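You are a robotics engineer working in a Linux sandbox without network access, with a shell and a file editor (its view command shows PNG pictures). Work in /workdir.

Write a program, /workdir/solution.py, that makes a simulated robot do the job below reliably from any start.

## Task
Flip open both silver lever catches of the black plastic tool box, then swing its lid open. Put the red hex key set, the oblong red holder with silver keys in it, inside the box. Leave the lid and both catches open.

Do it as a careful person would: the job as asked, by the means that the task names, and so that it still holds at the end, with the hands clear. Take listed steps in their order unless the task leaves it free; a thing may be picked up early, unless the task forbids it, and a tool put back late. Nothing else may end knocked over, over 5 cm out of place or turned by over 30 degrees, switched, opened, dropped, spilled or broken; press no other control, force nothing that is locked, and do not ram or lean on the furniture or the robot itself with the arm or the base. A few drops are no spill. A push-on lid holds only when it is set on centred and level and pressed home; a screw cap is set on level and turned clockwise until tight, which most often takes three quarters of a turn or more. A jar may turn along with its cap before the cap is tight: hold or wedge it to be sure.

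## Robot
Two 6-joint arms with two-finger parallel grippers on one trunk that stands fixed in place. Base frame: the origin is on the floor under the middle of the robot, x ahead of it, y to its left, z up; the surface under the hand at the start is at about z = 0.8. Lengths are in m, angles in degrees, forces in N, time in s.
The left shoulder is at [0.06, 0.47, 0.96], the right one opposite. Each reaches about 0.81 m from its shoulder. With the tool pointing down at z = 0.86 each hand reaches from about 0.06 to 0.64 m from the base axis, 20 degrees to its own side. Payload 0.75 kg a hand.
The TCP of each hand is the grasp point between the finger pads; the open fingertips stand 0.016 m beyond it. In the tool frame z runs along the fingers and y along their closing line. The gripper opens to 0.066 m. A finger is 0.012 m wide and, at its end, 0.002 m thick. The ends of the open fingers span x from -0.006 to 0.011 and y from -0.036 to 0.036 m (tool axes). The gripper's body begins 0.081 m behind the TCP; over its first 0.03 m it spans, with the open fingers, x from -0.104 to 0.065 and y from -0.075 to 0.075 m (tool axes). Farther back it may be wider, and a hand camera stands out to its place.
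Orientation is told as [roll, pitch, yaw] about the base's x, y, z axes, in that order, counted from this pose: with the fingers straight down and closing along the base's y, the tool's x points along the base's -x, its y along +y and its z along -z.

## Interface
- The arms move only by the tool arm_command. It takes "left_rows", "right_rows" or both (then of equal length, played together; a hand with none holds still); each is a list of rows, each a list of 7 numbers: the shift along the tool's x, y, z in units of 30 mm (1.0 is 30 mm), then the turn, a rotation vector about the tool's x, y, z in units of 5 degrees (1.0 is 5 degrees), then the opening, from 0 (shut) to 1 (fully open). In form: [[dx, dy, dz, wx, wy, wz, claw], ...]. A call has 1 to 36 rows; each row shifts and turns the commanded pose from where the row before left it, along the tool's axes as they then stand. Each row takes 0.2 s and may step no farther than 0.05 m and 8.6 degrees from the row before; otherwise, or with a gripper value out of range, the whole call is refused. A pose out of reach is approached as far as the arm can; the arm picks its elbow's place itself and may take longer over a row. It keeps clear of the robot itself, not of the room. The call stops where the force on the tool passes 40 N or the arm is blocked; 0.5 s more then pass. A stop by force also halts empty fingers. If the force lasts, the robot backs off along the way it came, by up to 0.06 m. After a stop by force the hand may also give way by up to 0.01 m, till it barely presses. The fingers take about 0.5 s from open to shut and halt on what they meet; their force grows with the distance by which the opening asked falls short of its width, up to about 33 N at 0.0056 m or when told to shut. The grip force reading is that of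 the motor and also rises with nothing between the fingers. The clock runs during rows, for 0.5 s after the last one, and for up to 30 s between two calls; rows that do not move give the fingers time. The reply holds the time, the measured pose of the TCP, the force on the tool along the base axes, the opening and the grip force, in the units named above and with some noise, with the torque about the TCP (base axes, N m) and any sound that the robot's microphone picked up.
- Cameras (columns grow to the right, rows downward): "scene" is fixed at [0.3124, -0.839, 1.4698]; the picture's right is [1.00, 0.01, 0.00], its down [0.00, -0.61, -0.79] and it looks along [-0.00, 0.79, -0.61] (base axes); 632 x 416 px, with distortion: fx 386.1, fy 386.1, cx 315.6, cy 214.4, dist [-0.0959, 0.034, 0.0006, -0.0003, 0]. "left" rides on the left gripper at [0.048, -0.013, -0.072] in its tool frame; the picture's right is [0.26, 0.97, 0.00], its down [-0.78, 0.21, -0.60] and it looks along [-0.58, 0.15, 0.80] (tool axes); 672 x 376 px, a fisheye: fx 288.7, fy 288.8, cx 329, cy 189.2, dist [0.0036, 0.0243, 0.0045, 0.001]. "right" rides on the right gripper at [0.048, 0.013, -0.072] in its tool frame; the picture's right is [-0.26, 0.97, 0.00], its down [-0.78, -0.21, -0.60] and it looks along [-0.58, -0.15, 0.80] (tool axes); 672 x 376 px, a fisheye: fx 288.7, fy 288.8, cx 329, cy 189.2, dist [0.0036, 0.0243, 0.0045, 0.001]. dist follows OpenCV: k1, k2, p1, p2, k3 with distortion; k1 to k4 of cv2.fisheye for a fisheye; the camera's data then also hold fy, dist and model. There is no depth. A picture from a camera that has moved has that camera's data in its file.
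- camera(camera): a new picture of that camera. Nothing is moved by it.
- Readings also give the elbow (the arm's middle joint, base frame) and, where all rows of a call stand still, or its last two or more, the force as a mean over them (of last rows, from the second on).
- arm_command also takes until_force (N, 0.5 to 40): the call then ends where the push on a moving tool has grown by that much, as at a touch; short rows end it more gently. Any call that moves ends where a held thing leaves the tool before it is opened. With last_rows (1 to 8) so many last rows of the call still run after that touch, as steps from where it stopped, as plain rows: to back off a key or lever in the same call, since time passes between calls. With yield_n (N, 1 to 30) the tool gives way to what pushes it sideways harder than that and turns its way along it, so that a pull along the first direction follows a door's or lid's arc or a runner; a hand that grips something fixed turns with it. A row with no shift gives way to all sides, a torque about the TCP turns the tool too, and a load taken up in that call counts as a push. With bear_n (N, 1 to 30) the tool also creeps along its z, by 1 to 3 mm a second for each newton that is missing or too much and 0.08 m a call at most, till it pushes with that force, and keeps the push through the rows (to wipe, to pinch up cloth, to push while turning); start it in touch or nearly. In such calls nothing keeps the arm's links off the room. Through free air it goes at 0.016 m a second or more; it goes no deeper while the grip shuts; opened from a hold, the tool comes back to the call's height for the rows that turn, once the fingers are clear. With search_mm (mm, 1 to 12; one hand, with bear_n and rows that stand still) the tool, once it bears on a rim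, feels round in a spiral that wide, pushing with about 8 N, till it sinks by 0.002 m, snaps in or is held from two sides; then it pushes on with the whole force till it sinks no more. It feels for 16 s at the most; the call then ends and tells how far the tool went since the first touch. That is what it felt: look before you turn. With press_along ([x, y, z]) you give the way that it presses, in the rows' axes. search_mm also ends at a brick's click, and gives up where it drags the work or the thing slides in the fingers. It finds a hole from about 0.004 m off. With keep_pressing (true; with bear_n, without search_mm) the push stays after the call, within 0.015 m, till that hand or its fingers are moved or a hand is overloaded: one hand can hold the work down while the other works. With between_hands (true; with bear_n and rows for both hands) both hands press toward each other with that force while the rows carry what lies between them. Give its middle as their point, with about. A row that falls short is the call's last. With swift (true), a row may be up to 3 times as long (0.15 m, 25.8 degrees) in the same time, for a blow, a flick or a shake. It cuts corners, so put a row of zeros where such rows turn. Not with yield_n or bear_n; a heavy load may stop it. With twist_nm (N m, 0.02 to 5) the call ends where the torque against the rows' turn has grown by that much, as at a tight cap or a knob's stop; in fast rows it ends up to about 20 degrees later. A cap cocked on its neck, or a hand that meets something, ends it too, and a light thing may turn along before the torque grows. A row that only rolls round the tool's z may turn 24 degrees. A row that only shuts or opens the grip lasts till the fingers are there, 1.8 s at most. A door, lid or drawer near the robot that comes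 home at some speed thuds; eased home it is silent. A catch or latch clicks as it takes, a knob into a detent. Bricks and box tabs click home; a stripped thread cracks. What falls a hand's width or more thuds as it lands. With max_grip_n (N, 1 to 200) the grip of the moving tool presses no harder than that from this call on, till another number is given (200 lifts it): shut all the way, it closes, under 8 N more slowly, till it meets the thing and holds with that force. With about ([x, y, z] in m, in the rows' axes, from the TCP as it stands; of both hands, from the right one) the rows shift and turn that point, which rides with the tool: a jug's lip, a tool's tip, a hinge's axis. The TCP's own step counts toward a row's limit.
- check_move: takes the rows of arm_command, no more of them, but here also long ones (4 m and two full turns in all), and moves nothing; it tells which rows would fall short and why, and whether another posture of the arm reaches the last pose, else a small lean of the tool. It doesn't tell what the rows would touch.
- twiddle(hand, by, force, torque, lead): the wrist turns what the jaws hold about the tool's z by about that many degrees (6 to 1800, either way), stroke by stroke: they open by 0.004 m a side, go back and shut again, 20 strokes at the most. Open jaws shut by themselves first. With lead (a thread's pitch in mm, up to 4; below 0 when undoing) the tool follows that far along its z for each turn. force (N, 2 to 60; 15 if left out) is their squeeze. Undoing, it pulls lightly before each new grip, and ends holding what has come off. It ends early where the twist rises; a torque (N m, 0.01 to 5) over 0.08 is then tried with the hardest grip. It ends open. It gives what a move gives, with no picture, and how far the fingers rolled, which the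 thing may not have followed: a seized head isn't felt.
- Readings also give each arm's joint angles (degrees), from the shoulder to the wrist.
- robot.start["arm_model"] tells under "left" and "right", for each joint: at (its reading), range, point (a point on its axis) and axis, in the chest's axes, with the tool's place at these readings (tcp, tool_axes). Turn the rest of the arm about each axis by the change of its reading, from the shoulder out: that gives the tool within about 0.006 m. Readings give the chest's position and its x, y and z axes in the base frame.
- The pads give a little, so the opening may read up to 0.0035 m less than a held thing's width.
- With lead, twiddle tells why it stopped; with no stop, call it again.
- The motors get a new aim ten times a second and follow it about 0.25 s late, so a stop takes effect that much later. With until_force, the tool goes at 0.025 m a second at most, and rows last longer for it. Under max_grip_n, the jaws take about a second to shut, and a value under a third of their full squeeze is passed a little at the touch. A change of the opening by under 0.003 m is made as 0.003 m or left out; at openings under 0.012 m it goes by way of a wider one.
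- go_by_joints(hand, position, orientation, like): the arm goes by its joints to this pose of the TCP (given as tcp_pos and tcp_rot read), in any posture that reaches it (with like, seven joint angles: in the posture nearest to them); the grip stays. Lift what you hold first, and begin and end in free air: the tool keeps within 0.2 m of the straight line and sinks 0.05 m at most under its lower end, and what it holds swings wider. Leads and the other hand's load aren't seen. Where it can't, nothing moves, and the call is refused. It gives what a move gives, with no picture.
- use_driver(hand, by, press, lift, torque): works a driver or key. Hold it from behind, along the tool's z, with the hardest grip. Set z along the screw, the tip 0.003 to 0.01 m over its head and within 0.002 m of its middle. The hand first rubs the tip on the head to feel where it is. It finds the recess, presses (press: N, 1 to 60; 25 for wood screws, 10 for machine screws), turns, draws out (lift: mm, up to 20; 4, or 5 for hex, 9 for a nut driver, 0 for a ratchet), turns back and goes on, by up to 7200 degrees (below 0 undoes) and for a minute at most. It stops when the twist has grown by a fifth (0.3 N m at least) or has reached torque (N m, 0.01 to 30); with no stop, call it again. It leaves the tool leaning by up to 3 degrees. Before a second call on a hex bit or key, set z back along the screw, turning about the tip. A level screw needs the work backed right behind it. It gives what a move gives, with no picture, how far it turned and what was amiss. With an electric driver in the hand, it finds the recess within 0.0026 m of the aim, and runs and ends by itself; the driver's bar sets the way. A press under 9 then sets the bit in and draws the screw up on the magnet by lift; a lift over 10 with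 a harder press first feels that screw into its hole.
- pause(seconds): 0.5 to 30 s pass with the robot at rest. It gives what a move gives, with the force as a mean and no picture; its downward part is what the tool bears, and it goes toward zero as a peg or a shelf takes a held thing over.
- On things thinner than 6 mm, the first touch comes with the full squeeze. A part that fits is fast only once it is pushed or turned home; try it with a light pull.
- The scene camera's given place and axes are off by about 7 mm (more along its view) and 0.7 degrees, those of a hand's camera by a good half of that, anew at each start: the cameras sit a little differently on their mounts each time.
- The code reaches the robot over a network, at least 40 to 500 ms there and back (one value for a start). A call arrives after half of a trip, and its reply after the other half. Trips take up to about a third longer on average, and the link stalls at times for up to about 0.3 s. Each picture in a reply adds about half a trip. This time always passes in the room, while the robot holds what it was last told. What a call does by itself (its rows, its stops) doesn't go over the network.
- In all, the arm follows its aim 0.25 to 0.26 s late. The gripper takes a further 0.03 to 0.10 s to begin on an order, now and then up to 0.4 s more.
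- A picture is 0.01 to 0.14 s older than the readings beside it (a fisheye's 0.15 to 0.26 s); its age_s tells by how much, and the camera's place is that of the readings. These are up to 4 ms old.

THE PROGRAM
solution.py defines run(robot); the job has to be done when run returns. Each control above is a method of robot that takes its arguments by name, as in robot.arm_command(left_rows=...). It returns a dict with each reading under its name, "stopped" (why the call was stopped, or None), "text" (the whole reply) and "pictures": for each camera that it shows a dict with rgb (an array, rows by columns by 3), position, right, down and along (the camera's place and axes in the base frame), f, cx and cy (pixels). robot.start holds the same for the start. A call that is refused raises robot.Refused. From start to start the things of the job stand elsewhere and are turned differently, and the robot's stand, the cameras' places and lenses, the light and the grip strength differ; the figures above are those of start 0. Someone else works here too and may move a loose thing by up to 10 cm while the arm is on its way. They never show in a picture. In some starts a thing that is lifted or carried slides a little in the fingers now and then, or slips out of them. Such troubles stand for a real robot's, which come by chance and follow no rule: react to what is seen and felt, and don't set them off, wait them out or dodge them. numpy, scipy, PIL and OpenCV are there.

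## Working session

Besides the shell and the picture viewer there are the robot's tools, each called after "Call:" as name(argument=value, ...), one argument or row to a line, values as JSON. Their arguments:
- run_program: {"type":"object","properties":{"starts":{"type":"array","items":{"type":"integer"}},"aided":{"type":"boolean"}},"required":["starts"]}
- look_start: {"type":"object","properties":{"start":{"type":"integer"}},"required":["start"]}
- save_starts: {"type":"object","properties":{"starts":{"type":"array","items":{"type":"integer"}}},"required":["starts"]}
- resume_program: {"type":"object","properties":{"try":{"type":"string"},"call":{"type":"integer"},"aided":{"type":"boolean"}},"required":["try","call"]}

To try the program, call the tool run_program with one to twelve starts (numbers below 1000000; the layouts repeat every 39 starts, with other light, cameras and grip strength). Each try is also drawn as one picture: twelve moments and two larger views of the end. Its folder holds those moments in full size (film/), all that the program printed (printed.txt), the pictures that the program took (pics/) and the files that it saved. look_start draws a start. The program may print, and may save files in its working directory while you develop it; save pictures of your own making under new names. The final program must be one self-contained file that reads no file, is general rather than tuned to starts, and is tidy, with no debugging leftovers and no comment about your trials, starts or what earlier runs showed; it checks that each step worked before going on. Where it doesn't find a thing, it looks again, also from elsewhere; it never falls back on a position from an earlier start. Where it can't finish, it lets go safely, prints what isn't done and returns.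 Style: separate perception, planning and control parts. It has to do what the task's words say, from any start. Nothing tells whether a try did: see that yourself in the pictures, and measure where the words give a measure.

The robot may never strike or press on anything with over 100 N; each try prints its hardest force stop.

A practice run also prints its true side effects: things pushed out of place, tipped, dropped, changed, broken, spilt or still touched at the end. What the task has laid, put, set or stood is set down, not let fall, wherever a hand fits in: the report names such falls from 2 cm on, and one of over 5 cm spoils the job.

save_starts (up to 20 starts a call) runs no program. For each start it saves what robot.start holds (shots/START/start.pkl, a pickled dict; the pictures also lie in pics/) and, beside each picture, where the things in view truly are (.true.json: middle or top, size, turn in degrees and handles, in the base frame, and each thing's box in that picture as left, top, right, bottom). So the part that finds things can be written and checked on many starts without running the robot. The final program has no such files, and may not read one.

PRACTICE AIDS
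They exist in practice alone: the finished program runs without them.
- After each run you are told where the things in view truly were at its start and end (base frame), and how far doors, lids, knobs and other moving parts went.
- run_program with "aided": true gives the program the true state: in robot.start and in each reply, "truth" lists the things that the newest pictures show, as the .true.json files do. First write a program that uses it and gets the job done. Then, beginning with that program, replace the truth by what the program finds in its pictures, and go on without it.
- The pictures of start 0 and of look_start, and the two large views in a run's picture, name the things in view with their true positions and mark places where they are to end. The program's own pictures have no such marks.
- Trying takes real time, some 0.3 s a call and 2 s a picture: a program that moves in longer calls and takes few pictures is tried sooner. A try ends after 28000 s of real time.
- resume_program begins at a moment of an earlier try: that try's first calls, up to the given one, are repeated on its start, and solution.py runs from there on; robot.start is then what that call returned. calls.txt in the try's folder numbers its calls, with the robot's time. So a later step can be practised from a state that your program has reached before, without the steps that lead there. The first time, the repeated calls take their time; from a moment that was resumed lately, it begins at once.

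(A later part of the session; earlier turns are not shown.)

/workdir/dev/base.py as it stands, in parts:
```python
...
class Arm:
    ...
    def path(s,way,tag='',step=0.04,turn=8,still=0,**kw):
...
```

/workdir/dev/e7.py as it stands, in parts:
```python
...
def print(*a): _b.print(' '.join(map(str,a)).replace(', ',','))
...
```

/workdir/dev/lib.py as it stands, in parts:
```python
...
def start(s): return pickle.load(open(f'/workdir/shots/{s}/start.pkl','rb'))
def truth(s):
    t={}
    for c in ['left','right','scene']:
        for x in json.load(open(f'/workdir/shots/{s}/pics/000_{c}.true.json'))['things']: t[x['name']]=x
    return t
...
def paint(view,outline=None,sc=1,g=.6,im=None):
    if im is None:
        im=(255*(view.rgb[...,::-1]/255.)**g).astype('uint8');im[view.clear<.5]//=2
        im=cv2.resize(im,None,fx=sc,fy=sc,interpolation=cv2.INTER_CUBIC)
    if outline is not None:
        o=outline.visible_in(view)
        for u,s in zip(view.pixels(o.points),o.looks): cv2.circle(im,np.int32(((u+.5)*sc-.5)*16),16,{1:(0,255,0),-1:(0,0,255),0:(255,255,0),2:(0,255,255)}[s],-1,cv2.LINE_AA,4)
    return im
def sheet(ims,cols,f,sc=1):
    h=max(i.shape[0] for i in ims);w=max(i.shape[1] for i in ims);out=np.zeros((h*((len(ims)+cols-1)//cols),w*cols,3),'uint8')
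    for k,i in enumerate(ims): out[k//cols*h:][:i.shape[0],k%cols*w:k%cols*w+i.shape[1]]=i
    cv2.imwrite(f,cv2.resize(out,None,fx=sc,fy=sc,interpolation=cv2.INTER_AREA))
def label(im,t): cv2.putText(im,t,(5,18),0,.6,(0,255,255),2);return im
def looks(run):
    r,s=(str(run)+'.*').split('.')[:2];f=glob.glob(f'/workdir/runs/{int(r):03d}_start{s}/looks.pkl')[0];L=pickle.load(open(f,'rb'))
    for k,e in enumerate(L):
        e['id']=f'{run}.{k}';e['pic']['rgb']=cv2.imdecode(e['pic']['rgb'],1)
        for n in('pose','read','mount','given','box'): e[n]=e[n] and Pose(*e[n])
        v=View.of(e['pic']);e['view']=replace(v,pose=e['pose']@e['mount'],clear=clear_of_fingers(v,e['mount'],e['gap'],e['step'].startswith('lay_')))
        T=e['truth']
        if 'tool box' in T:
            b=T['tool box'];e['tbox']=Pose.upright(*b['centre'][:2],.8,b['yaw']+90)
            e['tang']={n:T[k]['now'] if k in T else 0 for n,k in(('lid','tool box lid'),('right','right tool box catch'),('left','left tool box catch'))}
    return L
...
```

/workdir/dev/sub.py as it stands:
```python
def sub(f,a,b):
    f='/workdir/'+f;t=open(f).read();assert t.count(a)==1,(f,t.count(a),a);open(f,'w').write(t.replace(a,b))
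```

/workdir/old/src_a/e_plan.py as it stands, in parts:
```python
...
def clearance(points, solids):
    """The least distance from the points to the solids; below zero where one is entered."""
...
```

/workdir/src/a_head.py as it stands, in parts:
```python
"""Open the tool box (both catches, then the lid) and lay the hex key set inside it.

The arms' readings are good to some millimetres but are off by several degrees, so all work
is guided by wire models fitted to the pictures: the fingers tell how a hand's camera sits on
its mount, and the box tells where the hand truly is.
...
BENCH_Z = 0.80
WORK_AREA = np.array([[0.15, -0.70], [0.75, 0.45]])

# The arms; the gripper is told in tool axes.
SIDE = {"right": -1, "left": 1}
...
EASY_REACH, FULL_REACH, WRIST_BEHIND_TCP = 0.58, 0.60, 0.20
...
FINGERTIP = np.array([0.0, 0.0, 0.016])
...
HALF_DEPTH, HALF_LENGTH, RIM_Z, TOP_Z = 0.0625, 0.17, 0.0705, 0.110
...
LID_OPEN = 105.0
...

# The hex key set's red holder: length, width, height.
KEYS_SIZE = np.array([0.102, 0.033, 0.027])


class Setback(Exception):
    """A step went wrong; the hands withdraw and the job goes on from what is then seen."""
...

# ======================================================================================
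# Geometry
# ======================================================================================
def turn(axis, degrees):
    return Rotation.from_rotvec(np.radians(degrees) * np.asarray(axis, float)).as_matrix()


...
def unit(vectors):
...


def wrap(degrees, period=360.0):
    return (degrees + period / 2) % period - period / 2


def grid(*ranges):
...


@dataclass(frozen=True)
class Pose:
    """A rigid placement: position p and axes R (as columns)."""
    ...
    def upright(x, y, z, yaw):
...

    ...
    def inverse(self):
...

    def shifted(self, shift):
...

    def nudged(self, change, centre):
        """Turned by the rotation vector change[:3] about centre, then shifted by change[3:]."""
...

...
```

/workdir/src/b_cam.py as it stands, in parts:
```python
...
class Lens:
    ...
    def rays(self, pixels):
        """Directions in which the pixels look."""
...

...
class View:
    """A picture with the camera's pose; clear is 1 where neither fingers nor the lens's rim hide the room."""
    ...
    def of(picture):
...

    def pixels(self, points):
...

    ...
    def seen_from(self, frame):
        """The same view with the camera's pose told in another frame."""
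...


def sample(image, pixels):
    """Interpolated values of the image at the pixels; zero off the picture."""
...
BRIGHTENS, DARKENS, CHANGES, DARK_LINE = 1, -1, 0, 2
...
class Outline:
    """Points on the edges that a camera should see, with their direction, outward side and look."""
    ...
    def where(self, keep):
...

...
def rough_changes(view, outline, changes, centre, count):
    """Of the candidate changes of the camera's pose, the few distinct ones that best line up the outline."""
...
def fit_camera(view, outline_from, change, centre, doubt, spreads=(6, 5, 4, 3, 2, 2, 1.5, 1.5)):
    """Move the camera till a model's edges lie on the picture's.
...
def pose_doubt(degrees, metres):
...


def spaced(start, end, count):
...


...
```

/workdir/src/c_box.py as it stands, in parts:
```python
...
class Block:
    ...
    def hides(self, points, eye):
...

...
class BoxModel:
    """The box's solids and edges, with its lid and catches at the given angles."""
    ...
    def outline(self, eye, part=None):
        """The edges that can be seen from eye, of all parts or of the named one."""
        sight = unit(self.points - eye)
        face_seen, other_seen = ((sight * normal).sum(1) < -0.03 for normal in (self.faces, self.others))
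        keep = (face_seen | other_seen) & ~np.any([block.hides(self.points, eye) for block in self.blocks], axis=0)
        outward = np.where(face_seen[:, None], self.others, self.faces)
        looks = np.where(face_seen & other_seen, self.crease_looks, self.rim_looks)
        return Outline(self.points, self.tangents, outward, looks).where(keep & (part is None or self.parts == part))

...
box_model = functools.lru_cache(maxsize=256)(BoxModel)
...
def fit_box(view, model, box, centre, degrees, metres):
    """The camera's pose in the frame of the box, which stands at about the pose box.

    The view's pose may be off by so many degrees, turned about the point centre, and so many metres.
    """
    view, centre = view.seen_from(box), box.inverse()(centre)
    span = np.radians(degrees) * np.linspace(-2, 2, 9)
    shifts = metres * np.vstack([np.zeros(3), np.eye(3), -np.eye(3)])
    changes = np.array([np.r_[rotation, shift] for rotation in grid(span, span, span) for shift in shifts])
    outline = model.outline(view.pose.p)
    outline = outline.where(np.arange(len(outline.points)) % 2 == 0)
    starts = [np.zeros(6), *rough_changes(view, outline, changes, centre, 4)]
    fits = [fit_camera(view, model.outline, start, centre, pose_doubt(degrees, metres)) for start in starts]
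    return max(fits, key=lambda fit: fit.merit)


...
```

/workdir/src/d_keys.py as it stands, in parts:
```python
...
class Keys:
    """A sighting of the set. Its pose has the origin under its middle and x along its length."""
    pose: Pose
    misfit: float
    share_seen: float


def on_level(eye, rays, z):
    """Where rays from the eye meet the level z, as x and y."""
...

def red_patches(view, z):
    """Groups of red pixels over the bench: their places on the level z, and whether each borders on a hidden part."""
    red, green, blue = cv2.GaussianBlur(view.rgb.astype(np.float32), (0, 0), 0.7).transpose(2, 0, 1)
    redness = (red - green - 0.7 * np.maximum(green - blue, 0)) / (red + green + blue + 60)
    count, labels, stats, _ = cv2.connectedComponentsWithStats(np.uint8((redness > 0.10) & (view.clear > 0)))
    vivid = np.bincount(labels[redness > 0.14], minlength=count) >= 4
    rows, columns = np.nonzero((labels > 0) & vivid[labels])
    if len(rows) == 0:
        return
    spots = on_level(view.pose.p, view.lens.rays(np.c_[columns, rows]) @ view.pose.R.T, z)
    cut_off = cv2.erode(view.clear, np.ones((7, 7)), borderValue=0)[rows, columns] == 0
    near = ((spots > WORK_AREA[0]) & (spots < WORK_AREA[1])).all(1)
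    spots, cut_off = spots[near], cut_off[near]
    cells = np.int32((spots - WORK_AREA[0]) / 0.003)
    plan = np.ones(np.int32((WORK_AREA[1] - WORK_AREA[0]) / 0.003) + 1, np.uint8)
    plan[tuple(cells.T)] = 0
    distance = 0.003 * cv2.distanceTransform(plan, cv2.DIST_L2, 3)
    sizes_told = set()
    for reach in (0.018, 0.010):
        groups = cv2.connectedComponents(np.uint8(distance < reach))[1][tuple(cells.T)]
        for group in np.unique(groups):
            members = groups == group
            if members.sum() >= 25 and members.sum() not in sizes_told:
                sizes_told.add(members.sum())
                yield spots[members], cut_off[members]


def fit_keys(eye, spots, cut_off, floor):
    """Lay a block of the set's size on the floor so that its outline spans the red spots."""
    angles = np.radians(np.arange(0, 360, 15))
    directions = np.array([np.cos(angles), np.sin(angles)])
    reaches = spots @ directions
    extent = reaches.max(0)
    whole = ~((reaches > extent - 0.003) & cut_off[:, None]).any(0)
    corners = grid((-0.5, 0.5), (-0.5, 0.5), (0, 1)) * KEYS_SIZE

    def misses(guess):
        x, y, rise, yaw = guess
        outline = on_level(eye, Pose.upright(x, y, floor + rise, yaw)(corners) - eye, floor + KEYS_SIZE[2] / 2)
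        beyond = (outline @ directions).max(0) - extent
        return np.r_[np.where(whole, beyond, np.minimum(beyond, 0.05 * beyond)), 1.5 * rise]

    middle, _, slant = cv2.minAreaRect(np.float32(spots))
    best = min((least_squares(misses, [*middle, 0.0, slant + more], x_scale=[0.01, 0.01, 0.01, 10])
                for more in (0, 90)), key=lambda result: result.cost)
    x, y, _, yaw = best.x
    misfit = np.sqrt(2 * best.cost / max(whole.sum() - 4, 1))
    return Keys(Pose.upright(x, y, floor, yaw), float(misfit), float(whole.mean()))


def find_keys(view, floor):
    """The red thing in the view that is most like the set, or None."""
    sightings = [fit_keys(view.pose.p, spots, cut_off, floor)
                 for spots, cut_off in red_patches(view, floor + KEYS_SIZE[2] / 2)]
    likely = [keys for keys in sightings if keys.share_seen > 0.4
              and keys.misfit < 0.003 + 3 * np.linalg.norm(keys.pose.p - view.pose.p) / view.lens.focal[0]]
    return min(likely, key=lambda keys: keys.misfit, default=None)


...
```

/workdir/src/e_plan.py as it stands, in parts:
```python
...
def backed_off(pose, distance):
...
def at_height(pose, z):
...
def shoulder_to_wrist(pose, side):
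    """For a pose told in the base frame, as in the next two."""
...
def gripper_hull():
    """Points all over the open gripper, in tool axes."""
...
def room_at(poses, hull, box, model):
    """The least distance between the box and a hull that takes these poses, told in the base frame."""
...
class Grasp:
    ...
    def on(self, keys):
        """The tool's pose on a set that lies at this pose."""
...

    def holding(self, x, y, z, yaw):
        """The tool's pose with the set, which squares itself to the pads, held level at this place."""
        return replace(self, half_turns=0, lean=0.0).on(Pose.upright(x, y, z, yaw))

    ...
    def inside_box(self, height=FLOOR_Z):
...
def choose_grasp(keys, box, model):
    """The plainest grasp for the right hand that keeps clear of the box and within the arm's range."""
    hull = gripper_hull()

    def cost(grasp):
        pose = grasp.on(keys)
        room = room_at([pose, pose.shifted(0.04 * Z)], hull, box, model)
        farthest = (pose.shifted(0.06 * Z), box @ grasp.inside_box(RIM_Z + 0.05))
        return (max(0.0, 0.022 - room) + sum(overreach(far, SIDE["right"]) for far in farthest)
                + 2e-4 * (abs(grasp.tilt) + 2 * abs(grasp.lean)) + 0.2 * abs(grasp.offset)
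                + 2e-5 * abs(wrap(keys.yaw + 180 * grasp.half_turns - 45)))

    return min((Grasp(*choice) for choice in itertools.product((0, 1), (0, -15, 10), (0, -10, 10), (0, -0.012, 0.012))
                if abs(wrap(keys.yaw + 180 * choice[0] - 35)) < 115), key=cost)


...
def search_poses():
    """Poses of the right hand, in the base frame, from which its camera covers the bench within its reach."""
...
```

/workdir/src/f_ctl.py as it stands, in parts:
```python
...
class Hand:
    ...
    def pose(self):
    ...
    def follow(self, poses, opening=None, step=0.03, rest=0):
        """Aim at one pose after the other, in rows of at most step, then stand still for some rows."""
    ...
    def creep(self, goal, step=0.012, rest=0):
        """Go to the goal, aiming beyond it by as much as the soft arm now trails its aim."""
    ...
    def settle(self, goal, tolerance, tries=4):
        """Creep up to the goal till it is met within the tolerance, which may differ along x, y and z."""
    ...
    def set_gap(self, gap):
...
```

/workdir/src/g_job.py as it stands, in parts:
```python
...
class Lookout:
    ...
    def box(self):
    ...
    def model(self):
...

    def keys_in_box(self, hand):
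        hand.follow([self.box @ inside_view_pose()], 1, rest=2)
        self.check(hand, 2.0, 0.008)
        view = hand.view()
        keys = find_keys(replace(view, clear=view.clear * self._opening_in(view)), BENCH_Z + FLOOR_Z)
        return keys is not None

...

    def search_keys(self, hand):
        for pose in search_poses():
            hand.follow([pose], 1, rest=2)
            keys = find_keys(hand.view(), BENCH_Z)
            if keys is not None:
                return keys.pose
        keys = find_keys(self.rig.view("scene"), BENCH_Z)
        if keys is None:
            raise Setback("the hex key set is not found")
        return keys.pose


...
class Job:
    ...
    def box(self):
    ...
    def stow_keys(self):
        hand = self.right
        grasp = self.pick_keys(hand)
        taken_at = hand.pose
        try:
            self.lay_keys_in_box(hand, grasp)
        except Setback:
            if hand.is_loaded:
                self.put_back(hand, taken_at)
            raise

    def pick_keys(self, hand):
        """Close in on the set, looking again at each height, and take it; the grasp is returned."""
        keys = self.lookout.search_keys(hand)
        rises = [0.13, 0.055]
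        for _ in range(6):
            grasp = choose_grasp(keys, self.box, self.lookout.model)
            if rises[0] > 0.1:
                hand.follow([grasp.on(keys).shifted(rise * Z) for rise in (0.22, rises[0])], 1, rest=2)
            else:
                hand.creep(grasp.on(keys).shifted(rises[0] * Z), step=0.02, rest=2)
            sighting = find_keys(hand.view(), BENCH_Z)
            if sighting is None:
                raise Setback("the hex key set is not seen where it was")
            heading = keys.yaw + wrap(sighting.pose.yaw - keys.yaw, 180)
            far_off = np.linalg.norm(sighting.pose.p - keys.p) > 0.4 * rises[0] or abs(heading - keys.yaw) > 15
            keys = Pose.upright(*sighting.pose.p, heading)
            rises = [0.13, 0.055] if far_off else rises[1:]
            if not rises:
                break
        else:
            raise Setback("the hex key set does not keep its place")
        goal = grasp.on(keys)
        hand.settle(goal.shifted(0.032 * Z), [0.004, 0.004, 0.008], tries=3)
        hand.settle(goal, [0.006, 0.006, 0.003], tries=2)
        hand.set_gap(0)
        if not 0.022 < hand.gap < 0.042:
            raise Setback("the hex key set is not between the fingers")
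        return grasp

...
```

View /workdir/view/a.png

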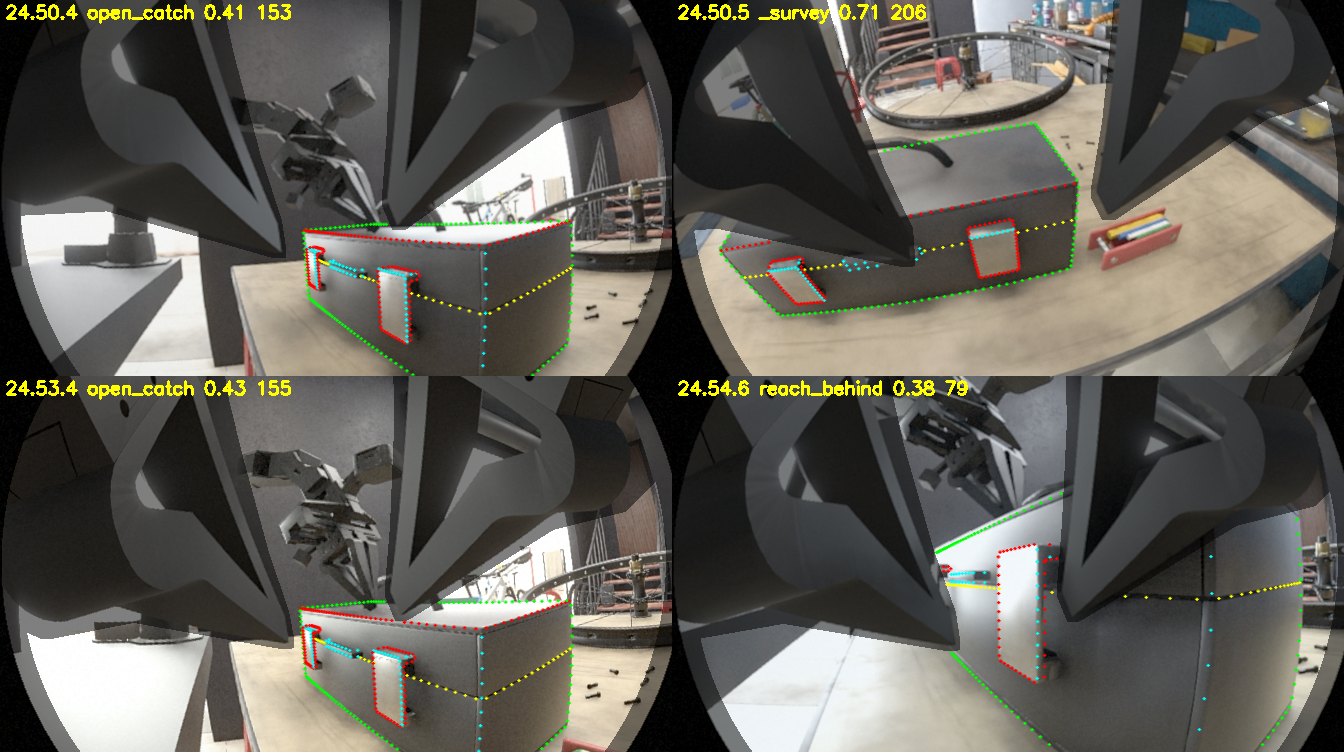

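```bash
cd /workdir/dev && nproc && cat > b1.py <<'P'
import os;os.environ['OMP_NUM_THREADS']='1';os.environ['OPENBLAS_NUM_THREADS']='1'
from lib import *
import sys,multiprocessing as mp
cv2.setNumThreads(1)
if len(sys.argv)>1: exec(open(sys.argv[1]).read(),globals())
runs=[f"{int(d.split('/')[-1][:3])}.{d.split('start')[1]}" for d in sorted(glob.glob('/workdir/runs/02[2-9]_start*')) if os.path.exists(d+'/looks.pkl')][:20]
def job(run):
    out=[];rng=np.random.default_rng(1)
    for e in looks(run):
        if e['by']!='check': continue
        m=box_model(**e['angles']);deg,met=e['doubt'];fits=[];t=time.time()
        for k in range(5):
            ch=np.zeros(6) if k==0 else rng.normal(size=6)*pose_doubt(deg,met)*.45
            v=replace(e['view'],pose=e['view'].pose.nudged(ch,e['pose'].p))
            fits.append(fit_box(v,m,e['box'],e['pose'].p,deg,met))
        t=(time.time()-t)/5;best=max(fits,key=lambda f:f.merit)
        d=[np.linalg.norm((f.pose@e['mount'].inverse())(FINGERTIP)-(best.pose@e['mount'].inverse())(FINGERTIP))*1000 for f in fits]
        # false fits: the box supposed 6 cm off
        fq=max(fit_box(e['view'],m,e['box'].shifted(s),e['pose'].p,deg,met).quality for s in (.07*X,-.07*Y))
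        out.append((e['id'],e['step'][:10]+e['hand'][0]+str(deg),[f.quality for f in fits],d,t,fq,best.quality))
    return out
with mp.Pool(4) as p: R=sum(p.map(job,runs),[])
for k in sorted({r[1] for r in R}):
    r=[x for x in R if x[1]==k];q=np.array([x[2] for x in r]);d=np.array([x[3] for x in r]);b=np.array([x[6] for x in r])
    print(f"{k:15} n={len(r)} bestq {b.min():.2f}/{np.median(b):.2f} minq {q.min():.2f} off>4mm {(d>4).sum()}/{d.size} >8 {(d>8).sum()} p90 {np.percentile(d,90):.1f} false {np.median([x[5] for x in r]):.2f}/{max(x[5] for x in r):.2f} t={np.mean([x[4] for x in r]):.2f}",[x[0] for x in r if max(x[3])>8][:4])
P
time python3 b1.py
```

```text
2
keys_in_bor2.0  n=41 bestq 0.47/0.57 minq 0.46 off>4mm 7/205 >8 0 p90 1.0 false 0.26/0.34 t=0.42 []
lay_keys_ir1.5  n=16 bestq 0.48/0.57 minq 0.46 off>4mm 18/80 >8 0 p90 5.8 false 0.49/0.55 t=0.36 []
lay_keys_ir2.0  n=16 bestq 0.47/0.56 minq 0.44 off>4mm 23/80 >8 8 p90 6.1 false 0.30/0.44 t=0.38 ['22.5.22', '23.11.20', '23.12.28', '23.30.38']
open_catchl2.5  n=17 bestq 0.51/0.56 minq 0.49 off>4mm 0/85 >8 0 p90 0.6 false 0.29/0.45 t=0.41 []
open_catchr2.5  n=18 bestq 0.34/0.44 minq 0.27 off>4mm 7/90 >8 3 p90 3.6 false 0.21/0.25 t=0.48 ['23.30.4', '24.50.7', '24.65.4']
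open_lidr1.5    n=17 bestq 0.55/0.60 minq 0.54 off>4mm 0/85 >8 0 p90 0.7 false 0.36/0.40 t=0.29 []
open_lidr2.0    n=17 bestq 0.52/0.61 minq 0.52 off>4mm 0/85 >8 0 p90 1.2 false 0.27/0.32 t=0.34 []
reach_behil0.8  n=17 bestq 0.47/0.53 minq 0.45 off>4mm 0/85 >8 0 p90 0.2 false 0.32/0.36 t=0.27 []
reach_behil1.2  n=17 bestq 0.47/0.54 minq 0.47 off>4mm 0/85 >8 0 p90 0.1 false 0.32/0.37 t=0.30 []
reach_behir0.8  n=17 bestq 0.38/0.43 minq 0.36 off>4mm 0/85 >8 0 p90 0.6 false 0.20/0.35 t=0.33 []
reach_behir1.2  n=17 bestq 0.42/0.48 minq 0.41 off>4mm 0/85 >8 0 p90 1.4 false 0.22/0.32 t=0.36 []
real	2m29.888s
user	4m28.563s
sys	0m17.108s
```

```bash
cd /workdir/dev && sed -i "s/if e\['by'\]!='check': continue/if e['by']!='check' or not re.match(os.environ.get('F',''),e['step'][:10]+e['hand'][0]+str(e['doubt'][0])): continue/; s/^import sys,multi/import re,sys,multi/; s/mp.Pool(4)/mp.Pool(2)/" b1.py && cat > /tmp/vA.py <<'P'
def _outline(self, eye, part=None):
    sight = unit(self.points - eye)
    face_seen, other_seen = ((sight * normal).sum(1) < -0.03 for normal in (self.faces, self.others))
    keep = (face_seen | other_seen) & ~np.any([block.hides(self.points, eye) for block in self.blocks], axis=0)
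    outward = np.where(face_seen[:, None], self.others, self.faces)
    looks = np.where(face_seen & other_seen, self.crease_looks, self.rim_looks)
    seen = np.where(face_seen[:, None], self.faces, self.others)
    grazing = (face_seen != other_seen) & ((sight * seen).sum(1) > -GR) & (looks == BRIGHTENS)
    looks = np.where(grazing, CHANGES, looks)
    return Outline(self.points, self.tangents, outward, looks).where(keep & (part is None or self.parts == part))
GR=.35
BoxModel.outline=_outline
P
cat > /tmp/vC.py <<'P'
def fit_box(view, model, box, centre, degrees, metres):
    view, centre = view.seen_from(box), box.inverse()(centre)
    span = np.radians(degrees) * np.linspace(-2, 2, 9)
    shifts = metres * np.vstack([np.zeros(3), np.eye(3), -np.eye(3)])
    changes = np.array([np.r_[rotation, shift] for rotation in grid(span, span, span) for shift in shifts])
    outline = model.outline(view.pose.p)
    outline = outline.where(np.arange(len(outline.points)) % 2 == 0)
    starts = [np.zeros(6), *rough_changes(view, outline, changes, centre, 8)]
    fits = [fit_camera(view, model.outline, start, centre, pose_doubt(degrees, metres),(10,8,6, 5, 4, 3, 2, 2, 1.5, 1.5) if k%2==0 else (6, 5, 4, 3,3, 2, 2, 1.5, 1.5)) for k,start in enumerate(starts)]
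    return max(fits, key=lambda fit: fit.merit)
P
cat /tmp/vA.py /tmp/vC.py > /tmp/vAC.py; for v in A C AC; do echo $v; F='open_catchr|reach_behir0' python3 b1.py /tmp/v$v.py; done
```

```text
A
open_catchr2.5  n=18 bestq 0.51/0.55 minq 0.49 off>4mm 0/90 >8 0 p90 0.1 false 0.24/0.28 t=0.19 []
reach_behir0.8  n=17 bestq 0.42/0.50 minq 0.42 off>4mm 2/85 >8 0 p90 1.7 false 0.24/0.36 t=0.11 []
C
open_catchr2.5  n=18 bestq 0.42/0.45 minq 0.40 off>4mm 1/90 >8 0 p90 2.4 false 0.22/0.29 t=0.35 []
reach_behir0.8  n=17 bestq 0.36/0.43 minq 0.35 off>4mm 0/85 >8 0 p90 0.7 false 0.20/0.34 t=0.18 []
AC
open_catchr2.5  n=18 bestq 0.51/0.55 minq 0.51 off>4mm 0/90 >8 0 p90 0.1 false 0.26/0.29 t=0.32 []
reach_behir0.8  n=17 bestq 0.43/0.49 minq 0.39 off>4mm 0/85 >8 0 p90 2.0 false 0.29/0.36 t=0.12 []
```

```bash
cd /workdir/dev && cat > b2.py <<'P'
import os;os.environ['OMP_NUM_THREADS']='1';os.environ['OPENBLAS_NUM_THREADS']='1'
from lib import *
import re,sys
old=BoxModel.outline;exec(open('/tmp/vA.py').read(),globals());new=BoxModel.outline
runs=[f"{int(d.split('/')[-1][:3])}.{d.split('start')[1]}" for d in sorted(glob.glob('/workdir/runs/02[2-4]_start*'))]
D=collections.defaultdict(list)
for run in runs:
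    for e in looks(run):
        if e['by']!='check' or not e['step'].startswith(('reach','open')): continue
        m=box_model(**e['angles']);deg,met=e['doubt'];p=[];q=[]
        for o in(old,new):
            BoxModel.outline=o;f=fit_box(e['view'],m,e['box'],e['pose'].p,deg,met);p.append((f.pose@e['mount'].inverse())(FINGERTIP)*1000);q.append(f.quality)
        D[e['step'][:10]+e['hand'][0]+str(deg)].append(np.r_[p[1]-p[0],q])
for k,v in sorted(D.items()):
    v=np.array(v);print(k,'mean',v.mean(0).round(2),'sd',v.std(0).round(2)[:3],'max',abs(v).max(0).round(1)[:3])
P
python3 b2.py
```

```text
open_catchl2.5 mean [ 0.7  -0.42  0.52  0.56  0.57] sd [0.5  0.28 0.37] max [1.7 0.9 1.1]
open_catchr2.5 mean [1.05 1.15 1.28 0.43 0.55] sd [1.93 1.9  1.9 ] max [5.5 6.4 6.5]
open_lidr1.5 mean [0.  0.  0.  0.6 0.6] sd [0. 0. 0.] max [0. 0. 0.]
open_lidr2.0 mean [ 0.    0.   -0.    0.61  0.61] sd [0. 0. 0.] max [0. 0. 0.]
reach_behil0.8 mean [ 0.08  0.01 -0.09  0.52  0.54] sd [0.07 0.07 0.14] max [0.2 0.2 0.4]
reach_behil1.2 mean [ 0.08 -0.03  0.06  0.53  0.54] sd [0.04 0.05 0.06] max [0.2 0.1 0.2]
reach_behir0.8 mean [ 0.24  1.02 -0.06  0.43  0.5 ] sd [0.31 1.68 0.14] max [0.7 4.1 0.5]
reach_behir1.2 mean [0.37 1.72 0.19 0.49 0.55] sd [0.4  0.77 0.32] max [0.9 3.8 0.7]
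```

```bash
cd /workdir/dev && cp ../src/d_keys.py /tmp/d_old.py && python3 - <<'P'
from sub import sub
sub('src/c_box.py','''        outward = np.where(face_seen[:, None], self.others, self.faces)
        looks = np.where(face_seen & other_seen, self.crease_looks, self.rim_looks)
''','''        seen, outward = np.where(face_seen[:, None], [self.faces, self.others], [self.others, self.faces])
        may_gleam = ((sight * seen).sum(1) > -0.35) & (self.rim_looks == BRIGHTENS)
        looks = np.select([face_seen & other_seen, may_gleam], [self.crease_looks, CHANGES], self.rim_looks)
''')
sub('src/c_box.py','''        """The edges that can be seen from eye, of all parts or of the named one."""
''','''        """The edges that can be seen from eye, of all parts or of the named one.

        The black shell is darker than what lies behind it, except where it is seen at a grazing angle.
        """
''')
sub('src/c_box.py','changes, centre, 4)]','changes, centre, 6)]')
t=open('/workdir/src/d_keys.py').read()
a=t.index('def red_patches(');b=t.index('# ======================================================================================\n# Perception: what the sight')
sub('src/d_keys.py',t[a:b],'''def red_mask(view):
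    """1 on the red things that the view shows clearly."""
    red, green, blue = cv2.GaussianBlur(view.rgb.astype(np.float32), (0, 0), 0.7).transpose(2, 0, 1)
    redness = (red - green - 0.7 * np.maximum(green - blue, 0)) / (red + green + blue + 60)
    count, labels = cv2.connectedComponents(np.uint8((redness > 0.10) & (view.clear > 0)))
    vivid = np.bincount(labels[redness > 0.14], minlength=count) >= 4
    return np.float32((labels > 0) & vivid[labels])


def keys_candidates(view, red, floor, count=3):
    """Poses of the set at which the top edges of its two side plates fall on red."""
    cell, half = 0.0025, 24
    xs, ys = (np.arange(low, high, cell) for low, high in WORK_AREA.T)
    plan = np.stack(np.meshgrid(xs, ys, [floor + KEYS_SIZE[2]], indexing="ij"), -1)[:, :, 0]
    evidence = sample(1.5 * red - 0.5 * view.clear, view.pixels(plan))
    offsets = cell * grid(range(-half, half + 1), range(-half, half + 1), [0]).reshape(2 * half + 1, -1, 3)
    yaws, scores = np.arange(0, 180, 4), []
    for yaw in yaws:
        along, across, _ = abs(offsets @ turn(Z, yaw)).transpose(2, 0, 1)
        plates = (along < KEYS_SIZE[0] / 2) * np.exp(-0.5 * ((across - PLATE_OFFSET) / 0.002) ** 2)
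        scores.append(cv2.filter2D(evidence, -1, np.float32(plates / plates.sum())))
    score, best = np.max(scores, 0), np.argmax(scores, 0)
    peaks = np.argwhere((score == cv2.dilate(score, np.ones((9, 9)))) & (score > 0.12))
    return [Pose.upright(xs[i], ys[j], floor, yaws[best[i, j]])
            for i, j in sorted(peaks, key=lambda peak: -score[tuple(peak)])[:count]]


def keys_outline(eye, pose):
    """The corners of the set at this pose, as the eye sees them on the level of its middle."""
    corners = pose(grid((-0.5, 0.5), (-0.5, 0.5), (0, 1)) * KEYS_SIZE)
    return lambda floor: on_level(eye, corners - eye, floor + KEYS_SIZE[2] / 2)


def fit_keys(eye, spots, cut_off, guess):
    """Shift a block of the set's size from the guess till its outline spans the red spots that lie close around it."""
    angles = np.radians(np.arange(0, 360, 15))
    directions = np.array([np.cos(angles), np.sin(angles)])
    corners = grid((-0.5, 0.5), (-0.5, 0.5), (0, 1)) * KEYS_SIZE
    floor, reaches = guess.p[2], spots @ directions

    def block_extent(place):
        x, y, rise, yaw = place
        seen = on_level(eye, Pose.upright(x, y, floor + rise, yaw)(corners) - eye, floor + KEYS_SIZE[2] / 2)
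        return (seen @ directions).max(0)

    def misses(place, extent, whole):
        beyond = block_extent(place) - extent
        return np.r_[np.where(whole, beyond, np.minimum(beyond, 0.05 * beyond)), 1.5 * place[2]]

    place = [*guess.p[:2], 0.0, guess.yaw]
    for margin in (0.008, 0.005, 0.004):
        outside = (reaches - block_extent(place)).max(1)
        own = outside < margin
        if own.sum() < 25:
            return None
        extent = reaches[own].max(0)
        whole = ~((reaches[own] > extent - 0.003) & cut_off[own, None]).any(0)
        result = least_squares(misses, place, x_scale=[0.01, 0.01, 0.01, 10], args=(extent, whole))
        place = result.x
    misfit = np.sqrt(2 * result.cost / max(whole.sum() - 4, 1))
    return Keys(Pose.upright(*place[:2], floor, place[3]), float(misfit), float(whole.mean()),
                float(own.sum() / (outside < 0.02).sum()))


def find_keys(view, floor):
    """The red thing in the view that is most like the set, or None."""
    red, eye = red_mask(view), view.pose.p
    rows, columns = np.nonzero(red)
    if len(rows) == 0:
        return None
    spots = on_level(eye, view.lens.rays(np.c_[columns, rows]) @ view.pose.R.T, floor + KEYS_SIZE[2] / 2)
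    cut_off = cv2.erode(view.clear, np.ones((7, 7)), borderValue=0)[rows, columns] == 0
    for guess in keys_candidates(view, red, floor):
        keys = fit_keys(eye, spots, cut_off, guess)
        if (keys is not None and keys.share_seen > 0.4 and keys.purity > 0.7
                and keys.misfit < 0.003 + 3 * np.linalg.norm(keys.pose.p - eye) / view.lens.focal[0]):
            return keys
    return None


''')
t=open('/workdir/src/d_keys.py').read()
a=t.index('def keys_outline(');b=t.index('def fit_keys(');sub('src/d_keys.py',t[a:b],'')
sub('src/d_keys.py','''    """A sighting of the set. Its pose has the origin under its middle and x along its length."""
''','''    """A sighting of the set. Its pose has the origin under its middle and x along its length.

    misfit and share_seen tell of its outline; purity is the share of the red around it that is its own.
    """
''')
sub('src/d_keys.py','    share_seen: float\n','    share_seen: float\n    purity: float\n')
sub('src/a_head.py','''# The hex key set's red holder: length, width, height.
KEYS_SIZE = np.array([0.102, 0.033, 0.027])
''','''# The hex key set's red holder: its length, width and height, and how far its side plates are from its middle.
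KEYS_SIZE, PLATE_OFFSET = np.array([0.102, 0.033, 0.027]), 0.014
''')
P
cat > b3.py <<'P'
from lib import *
import sys
G=dict(globals());exec(open('/tmp/d_old.py').read(),G);oldf=G['find_keys']
runs=[f"{int(d.split('/')[-1][:3])}.{d.split('start')[1]}" for d in sorted(glob.glob('/workdir/runs/02[2-4]_start*'))]
D=collections.defaultdict(list);T=[]
def opening(e):
    v=e['view'];c=[[s*HALF_DEPTH,t*HALF_LENGTH,RIM_Z] for s,t in((-1,-1),(-1,1),(1,1),(1,-1))]
    rim=np.vstack([spaced(a,b,20) for a,b in zip(c,c[1:]+c[:1])])
    return replace(v,clear=v.clear*cv2.fillPoly(np.zeros_like(v.clear),[np.int32(v.pixels(e['box'](rim)))],1))
for run in runs:
    for e in looks(run)[:30 if run=='24.63' else 99]:
        if e['by'] not in('search_keys','pick_keys','keys_in_box'): continue
        v,fl=(opening(e),.804) if e['by']=='keys_in_box' else (e['view'],.8)
        t=time.time();k=find_keys(v,fl);T.append(time.time()-t);o=oldf(v,fl)
        if (k is None)!=(o is None): print(e['id'],e['by'],'new',k and (k.pose.p.round(3),round(k.pose.yaw),round(k.misfit,4),k.share_seen,round(k.purity,2)),'old',o and o.pose.p.round(3),e['truth']['hex key set']['centre'])
        elif k is not None: D[e['by']].append(np.r_[1000*np.linalg.norm(k.pose.p-o.pose.p),abs(wrap(k.pose.yaw-o.pose.yaw,180)),1000*k.misfit,-k.share_seen,-k.purity])
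        else: D['none '+e['by']].append([0])
for k,v in D.items(): print(k,len(v),np.median(v,0).round(2),np.max(v,0).round(2))
print(np.mean(T))
bad=0;E=[]
for s in range(39):
    S=start(s);h=truth(s)['hex key set'];k=find_keys(View.of(S['pictures']['scene']),.8)
    if k is None: print('scene none',s,oldf(View.of(S['pictures']['scene']),.8) is None)
    else: E.append((round(1000*np.linalg.norm(k.pose.p[:2]-h['centre'][:2])),round(abs(wrap(k.pose.yaw-h['yaw'],180))),round(k.purity,2)))
print(np.median(E,0),np.max(E,0),np.min(E,0))
P
python3 b3.py
```

```text
24.63.20 pick_keys new (array([ 0.607, -0.499,  0.8  ]), 142, 0.0043, 0.5, 0.91) old None [0.597, -0.493, 0.814]
24.63.24 search_keys new (array([ 0.611, -0.493,  0.8  ]), 139, 0.0025, 1.0, 0.93) old None [0.597, -0.493, 0.814]
24.63.25 search_keys new (array([ 0.605, -0.493,  0.8  ]), 137, 0.0019, 1.0, 0.9) old None [0.597, -0.493, 0.814]
24.63.26 search_keys new (array([ 0.63 , -0.484,  0.8  ]), 155, 0.0044, 0.7083333333333334, 0.81) old None [0.597, -0.493, 0.814]
24.63.27 search_keys new (array([ 0.613, -0.493,  0.8  ]), 140, 0.003, 1.0, 0.97) old None [0.597, -0.493, 0.814]
none keys_in_box 22 [0.] [0]
search_keys 21 [ 0.    0.    0.89 -1.   -1.  ] [362.1   89.75   5.3   -0.46  -1.  ]
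pick_keys 48 [ 0.    0.    1.65 -0.71 -1.  ] [ 1.74  3.63  3.08 -0.46 -1.  ]
keys_in_box 13 [ 0.    0.    1.23 -1.   -1.  ] [ 0.    0.    1.69 -1.   -1.  ]
none search_keys 1 [0.] [0]
0.28724087801846593
scene none 6 True
scene none 9 True
scene none 11 True
scene none 30 True
scene none 31 True
scene none 37 True
scene none 38 True
[14.5  1.   1. ] [935.  81.   1.] [1.   0.   0.73]
```

```bash
cd /workdir/dev && cat > v5.py <<'P'
from lib import *
import sys
def show(v,name,fl=.8):
    im=paint(v,g=.8);red=red_mask(v);eye=v.pose.p;r,c=np.nonzero(red);out=[]
    spots=on_level(eye,v.lens.rays(np.c_[c,r])@v.pose.R.T,fl+KEYS_SIZE[2]/2);cut=cv2.erode(v.clear,np.ones((7,7)),borderValue=0)[r,c]==0
    for g in keys_candidates(v,red,fl):
        K=fit_keys(eye,spots,cut,g)
        if K is None: continue
        out.append(((K.pose.p[:2]*1000).round().tolist(),round(K.pose.yaw),round(K.misfit*1000,1),round(K.share_seen,2),round(K.purity,2)))
        px=v.pixels(K.pose(grid((-.5,.5),(-.5,.5),(0,1))*KEYS_SIZE));cv2.polylines(im,[cv2.convexHull(np.int32(px))],True,(0,255,0) if len(out)==1 else (255,255,0),1)
    print(name,out);return label(im[::-1,::-1].copy() if v.lens.fisheye else im,name)
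if __name__=='__main__':
  ims=[]
  for a in sys.argv[1:]:
    if ':' not in a: ims.append(show(View.of(start(int(a))['pictures']['scene']),a));continue
    run,ks=a.split(':');L=looks(run)
    for k in map(int,ks.split(',')): ims.append(show(L[k]['view'],L[k]['id']))
  sheet(ims,2,'../view/a.png')
P
python3 - <<'P'
from v5 import *
G=dict(globals());exec(open('/tmp/d_old.py').read(),G);oldf=G['find_keys'];ims=[]
runs=[f"{int(d.split('/')[-1][:3])}.{d.split('start')[1]}" for d in sorted(glob.glob('/workdir/runs/02[2-4]_start*'))]
for run in runs:
    for e in looks(run)[:30]:
        if e['by']=='search_keys':
            k=find_keys(e['view'],.8)
            if k and np.linalg.norm(k.pose.p[:2]-e['truth']['hex key set']['centre'][:2])>.03: ims.append(show(e['view'],e['id']))
for s in range(39):
    v=View.of(start(s)['pictures']['scene']);k=find_keys(v,.8)
    if k and np.linalg.norm(k.pose.p[:2]-truth(s)['hex key set']['centre'][:2])>.05: ims.append(show(v,str(s)))
import os;os.remove('../view/a.png');sheet(ims[:4],2,'../view/a.png')
P
```

```text
23.11.17 [([746.0, -529.0], 5, 5.3, 0.54, 1.0), ([747.0, -529.0], 5, 5.0, 0.54, 0.99), ([467.0, -303.0], 89, 2.8, 0.5, 1.0)]
24.63.26 [([662.0, -537.0], 15, 6.2, 0.29, 1.0), ([630.0, -484.0], 155, 4.4, 0.71, 0.81), ([703.0, -561.0], 104, 7.1, 0.29, 1.0)]
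3 [([194.0, 475.0], 87, 5.0, 1.0, 0.79), ([199.0, 473.0], 82, 7.2, 1.0, 0.75)]
15 [([225.0, 278.0], 79, 3.1, 1.0, 0.77), ([217.0, 236.0], 82, 2.7, 1.0, 0.76), ([218.0, 248.0], 80, 2.3, 1.0, 0.76)]
28 [([233.0, 450.0], 73, 3.6, 1.0, 0.88), ([402.0, -464.0], 156, 7.7, 1.0, 1.0), ([400.0, -465.0], 155, 9.0, 1.0, 0.86)]
36 [([236.0, 445.0], 88, 2.9, 1.0, 0.73), ([198.0, 308.0], 88, 2.8, 1.0, 0.74), ([217.0, 335.0], 73, 2.3, 1.0, 0.77)]
```

View /workdir/view/a.png

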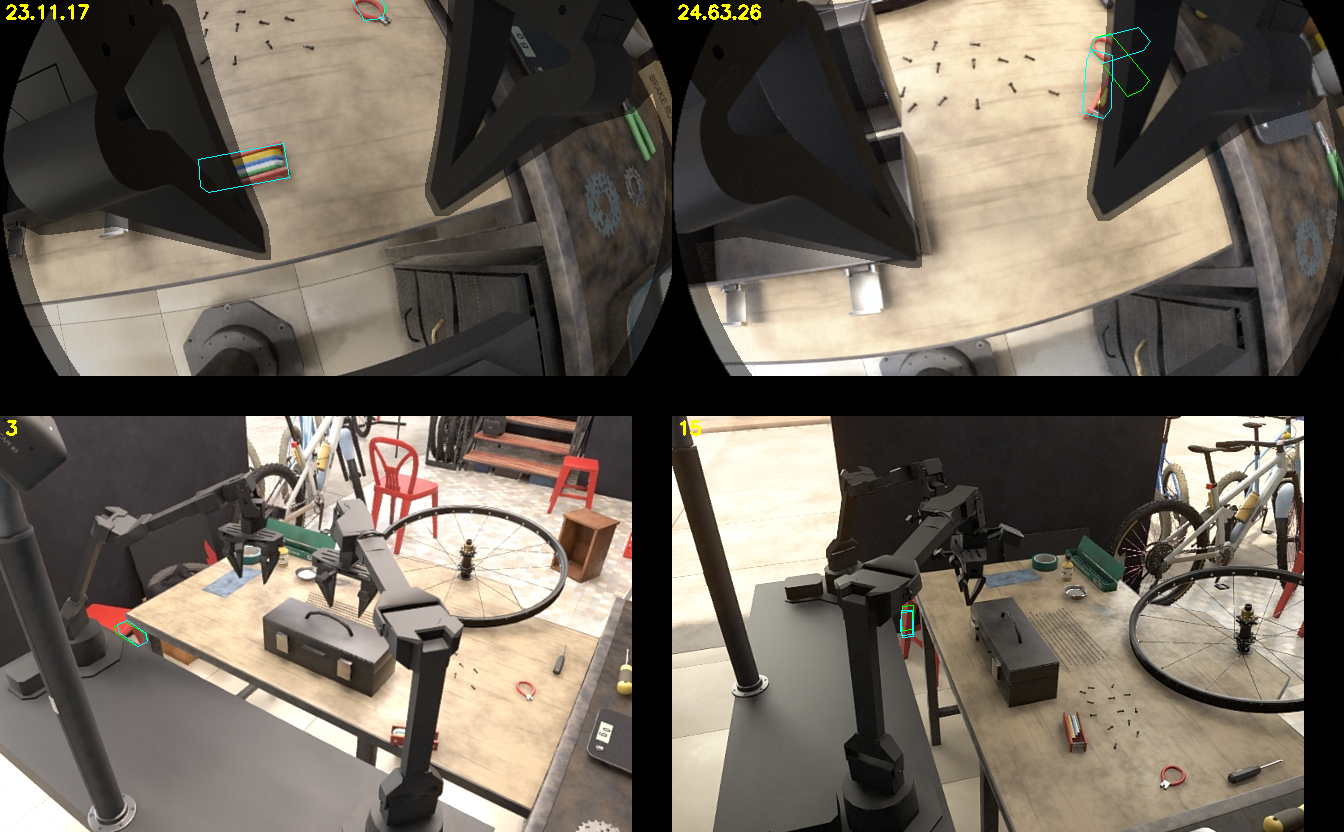

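```bash
cd /workdir/dev && python3 - <<'P'
from sub import sub
sub('src/a_head.py','''WORK_AREA = np.array([[0.15, -0.70], [0.75, 0.45]])
''','''RIGHT_HAND_AREA = np.array([[0.15, -0.70], [0.75, 0.15]])
''')
sub('src/d_keys.py','WORK_AREA.T','RIGHT_HAND_AREA.T')
sub('src/d_keys.py','floor, count=3):','floor, count=5):')
sub('src/d_keys.py','''    for guess in keys_candidates(view, red, floor):
        keys = fit_keys(eye, spots, cut_off, guess)
        if (keys is not None and keys.share_seen > 0.4 and keys.purity > 0.7
                and keys.misfit < 0.003 + 3 * np.linalg.norm(keys.pose.p - eye) / view.lens.focal[0]):
            return keys
    return None
''','''    sightings = [fit_keys(eye, spots, cut_off, guess) for guess in keys_candidates(view, red, floor)]
    likely = [keys for keys in sightings if keys is not None and keys.share_seen > 0.4 and keys.purity > 0.7
              and keys.misfit < 0.003 + 3 * np.linalg.norm(keys.pose.p - eye) / view.lens.focal[0]]
    return min(likely, key=lambda keys: (keys.misfit + 0.001) / keys.share_seen, default=None)
''')
sub('src/g_job.py','''        for pose in search_poses():
            hand.follow([pose], 1, rest=2)
            keys = find_keys(hand.view(), BENCH_Z)
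            if keys is not None:
                return keys.pose
        keys = find_keys(self.rig.view("scene"), BENCH_Z)
        if keys is None:
            raise Setback("the hex key set is not found")
        return keys.pose
''','''        """Look over the bench till the set is seen whole; failing that, the fullest sighting is taken."""
        sightings = []
        for pose in search_poses():
            hand.follow([pose], 1, rest=2)
            keys = find_keys(hand.view(), BENCH_Z)
            if keys is not None and keys.share_seen > 0.9:
                return keys.pose
            sightings.append(keys)
        sightings.append(find_keys(self.rig.view("scene"), BENCH_Z))
        if not any(sightings):
            raise Setback("the hex key set is not found")
        return max(filter(None, sightings), key=lambda keys: keys.share_seen).pose
''')
t=open('/workdir/src/g_job.py').read()
a=t.index('    def pick_keys(');b=t.index('        hand.set_gap(0)\n')
sub('src/g_job.py',t[a:b],'''    def close_in_on_keys(self, hand):
        """Come down over the set, looking from afar and from near by; its pose and the grasp are returned."""
        keys = self.lookout.search_keys(hand)
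        distance = FAR_LOOK
        for _ in range(6):
            if distance == FAR_LOOK:
                grasp = choose_grasp(keys, self.box, self.lookout.model)
                above = grasp.viewing(keys, FAR_LOOK)
                hand.follow([at_height(hand.pose, BENCH_Z + 0.24), at_height(above, BENCH_Z + 0.24), above], 1, rest=2)
            else:
                hand.creep(grasp.viewing(keys, NEAR_LOOK), step=0.02, rest=2)
            sighting = find_keys(hand.view(), BENCH_Z)
            if sighting is None:
                raise Setback("the hex key set is not seen where it was")
            turned = wrap(sighting.pose.yaw - keys.yaw, 180)
            as_expected = np.linalg.norm(sighting.pose.p - keys.p) < 0.25 * distance and abs(turned) < 12
            keys = Pose.upright(*sighting.pose.p, keys.yaw + turned)
            if as_expected and distance == NEAR_LOOK:
                return keys, grasp
            distance = NEAR_LOOK if as_expected else FAR_LOOK
        raise Setback("the hex key set does not keep its place")

    def pick_keys(self, hand):
        """Take the set across its width; the grasp is returned."""
        keys, grasp = self.close_in_on_keys(hand)
        goal = grasp.on(keys)
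        hand.settle(backed_off(goal, 0.032), [0.004, 0.004, 0.008], tries=3)
        hand.settle(goal, [0.006, 0.006, 0.003], tries=2)
''')
sub('src/e_plan.py','''    def holding(self, x''','''    def viewing(self, keys, distance):
        """The tool's pose at this distance from the grasp, with the whole set in its camera's sight."""
        return self.on(keys) @ Pose(np.array([0.012, 0.0, -distance]), np.eye(3))

    def holding(self, x''')
sub('src/e_plan.py','''@dataclass(frozen=True)
class Grasp:''','''FAR_LOOK, NEAR_LOOK = 0.13, 0.055


@dataclass(frozen=True)
class Grasp:''')
t=open('/workdir/src/e_plan.py').read()
a=t.index('    def cost(grasp):');b=t.index('    return min((Grasp(')
sub('src/e_plan.py',t[a:b],'''    def cost(grasp):
        way = [grasp.on(keys), grasp.viewing(keys, NEAR_LOOK), grasp.viewing(keys, FAR_LOOK)]
        reaches = [np.linalg.norm(shoulder_to_wrist(pose, SIDE["right"]))
                   for pose in (way[1], box @ grasp.inside_box(RIM_Z + 0.05))]
        return (max(0.0, 0.022 - room_at(way, hull, box, model))
                + sum(5 * max(0.0, reach - EASY_REACH + 0.035) ** 2 for reach in reaches)
                + 2e-4 * (abs(grasp.tilt) + 2 * abs(grasp.lean)) + 0.2 * abs(grasp.offset)
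                + 2e-5 * abs(wrap(keys.yaw + 180 * grasp.half_turns - 45)))

''')
P
sed -i "s/e\['by'\] not in('search_keys','pick_keys','keys_in_box')/e['by'] not in('search_keys','pick_keys','close_in_on_keys','keys_in_box')/; s/^G=dict(globals());/WORK_AREA=RIGHT_HAND_AREA;G=dict(globals());/" b3.py; python3 b3.py | grep -v 'scene none'
python3 - <<'P'
from lib import *
m=box_model(LID_OPEN,80,80);rng=np.random.default_rng(0);rows=[]
for s in list(range(39))*8:
    T=truth(s);b=T['tool box'];h=T['hex key set'];B=Pose.upright(*b['centre'][:2],.8,0);K=Pose.upright(*h['centre'][:2],.8,h['yaw'])
    moved=len(rows)>=39
    if moved:
        while True:
            a=rng.uniform(0,6.3);K2=Pose.upright(*(K.p+rng.uniform(.03,.1)*np.array([np.cos(a),np.sin(a),0])),K.yaw+rng.normal()*10)
            if m.clearance(B.inverse()(K2(grid(np.linspace(-.053,.053,9),(-.018,.018),(.01,)))))>.01 and K2.p[0]>B.p[0]-.16: break
        K=K2
    g=choose_grasp(K,B,m);way=[g.on(K),g.viewing(K,NEAR_LOOK),g.viewing(K,FAR_LOOK)]
    rows.append((s,round(1000*room_at(way,gripper_hull(),B,m)),round(1000*np.linalg.norm(shoulder_to_wrist(way[1],-1))),round(1000*np.linalg.norm(shoulder_to_wrist(way[0],-1))),(g.tilt,g.lean,g.offset),(B.inverse()(K.p)[:2]*1000).round().tolist(),round(wrap(K.yaw+180*g.half_turns))))
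print(collections.Counter(r[4] for r in rows[:39]),min(r[1] for r in rows[:39]),max(r[2] for r in rows[:39]),min(r[3] for r in rows[:39]))
print(sorted(rows,key=lambda r:r[1])[:8]);print(sorted(rows,key=lambda r:-r[2])[:3]);print(sorted(rows,key=lambda r:r[3])[:3])
P
```

```text
24.63.20 pick_keys new (array([ 0.607, -0.499,  0.8  ]), 142, 0.0043, 0.5, 0.91) old None [0.597, -0.493, 0.814]
24.63.24 search_keys new (array([ 0.611, -0.493,  0.8  ]), 139, 0.0025, 1.0, 0.93) old None [0.597, -0.493, 0.814]
24.63.25 search_keys new (array([ 0.605, -0.493,  0.8  ]), 137, 0.0019, 1.0, 0.9) old None [0.597, -0.493, 0.814]
24.63.26 search_keys new (array([ 0.63 , -0.484,  0.8  ]), 155, 0.0044, 0.7083333333333334, 0.81) old None [0.597, -0.493, 0.814]
24.63.27 search_keys new (array([ 0.613, -0.493,  0.8  ]), 140, 0.003, 1.0, 0.97) old None [0.597, -0.493, 0.814]
none keys_in_box 22 [0.] [0]
search_keys 21 [ 0.    0.    0.81 -1.   -1.  ] [ 3.61  6.16  3.88 -0.46 -0.87]
pick_keys 48 [ 0.    0.    1.65 -0.71 -1.  ] [ 1.74  3.63  3.08 -0.46 -1.  ]
keys_in_box 13 [ 0.    0.    1.23 -1.   -1.  ] [ 0.    0.    1.69 -1.   -1.  ]
none search_keys 1 [0.] [0]
0.21738839582963423
[12.  1.  1.] [588.  12.   1.] [1.   0.   0.75]
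Counter({(0, 0, 0): 28, (-15, 0, 0): 7, (0, 0, -0.012): 1, (-15, 10, 0): 1, (0, -10, 0): 1, (0, 10, 0): 1}) 23 556 246
[(17, -9, 505, 517, (-15, 10, 0), [107.0, -250.0], -43), (17, 1, 550, 538, (-15, -10, 0), [69.0, -233.0], 134), (13, 6, 394, 392, (-15, 0, -0.012), [34.0, -236.0], 87), (16, 10, 451, 455, (0, 10, 0), [-7.0, -224.0], -18), (25, 11, 421, 411, (0, -10, 0), [60.0, -238.0], 141), (25, 14, 409, 411, (0, 10, 0), [62.0, -243.0], -38), (36, 18, 353, 369, (-15, 10, -0.012), [11.0, -240.0], 4), (10, 20, 348, 359, (-15, 0, 0), [37.0, -267.0], 41)]
[(17, 30, 556, 534, (-15, 0, 0), [49.0, -296.0], 130), (17, 21, 550, 529, (-15, 0, 0), [31.0, -257.0], 136), (17, 1, 550, 538, (-15, -10, 0), [69.0, -233.0], 134)]
[(20, 135, 209, 193, (0, 0, 0), [-160.0, -351.0], -25), (20, 113, 215, 196, (0, 0, 0), [-159.0, -330.0], -44), (20, 122, 223, 207, (0, 0, 0), [-145.0, -346.0], -35)]
```

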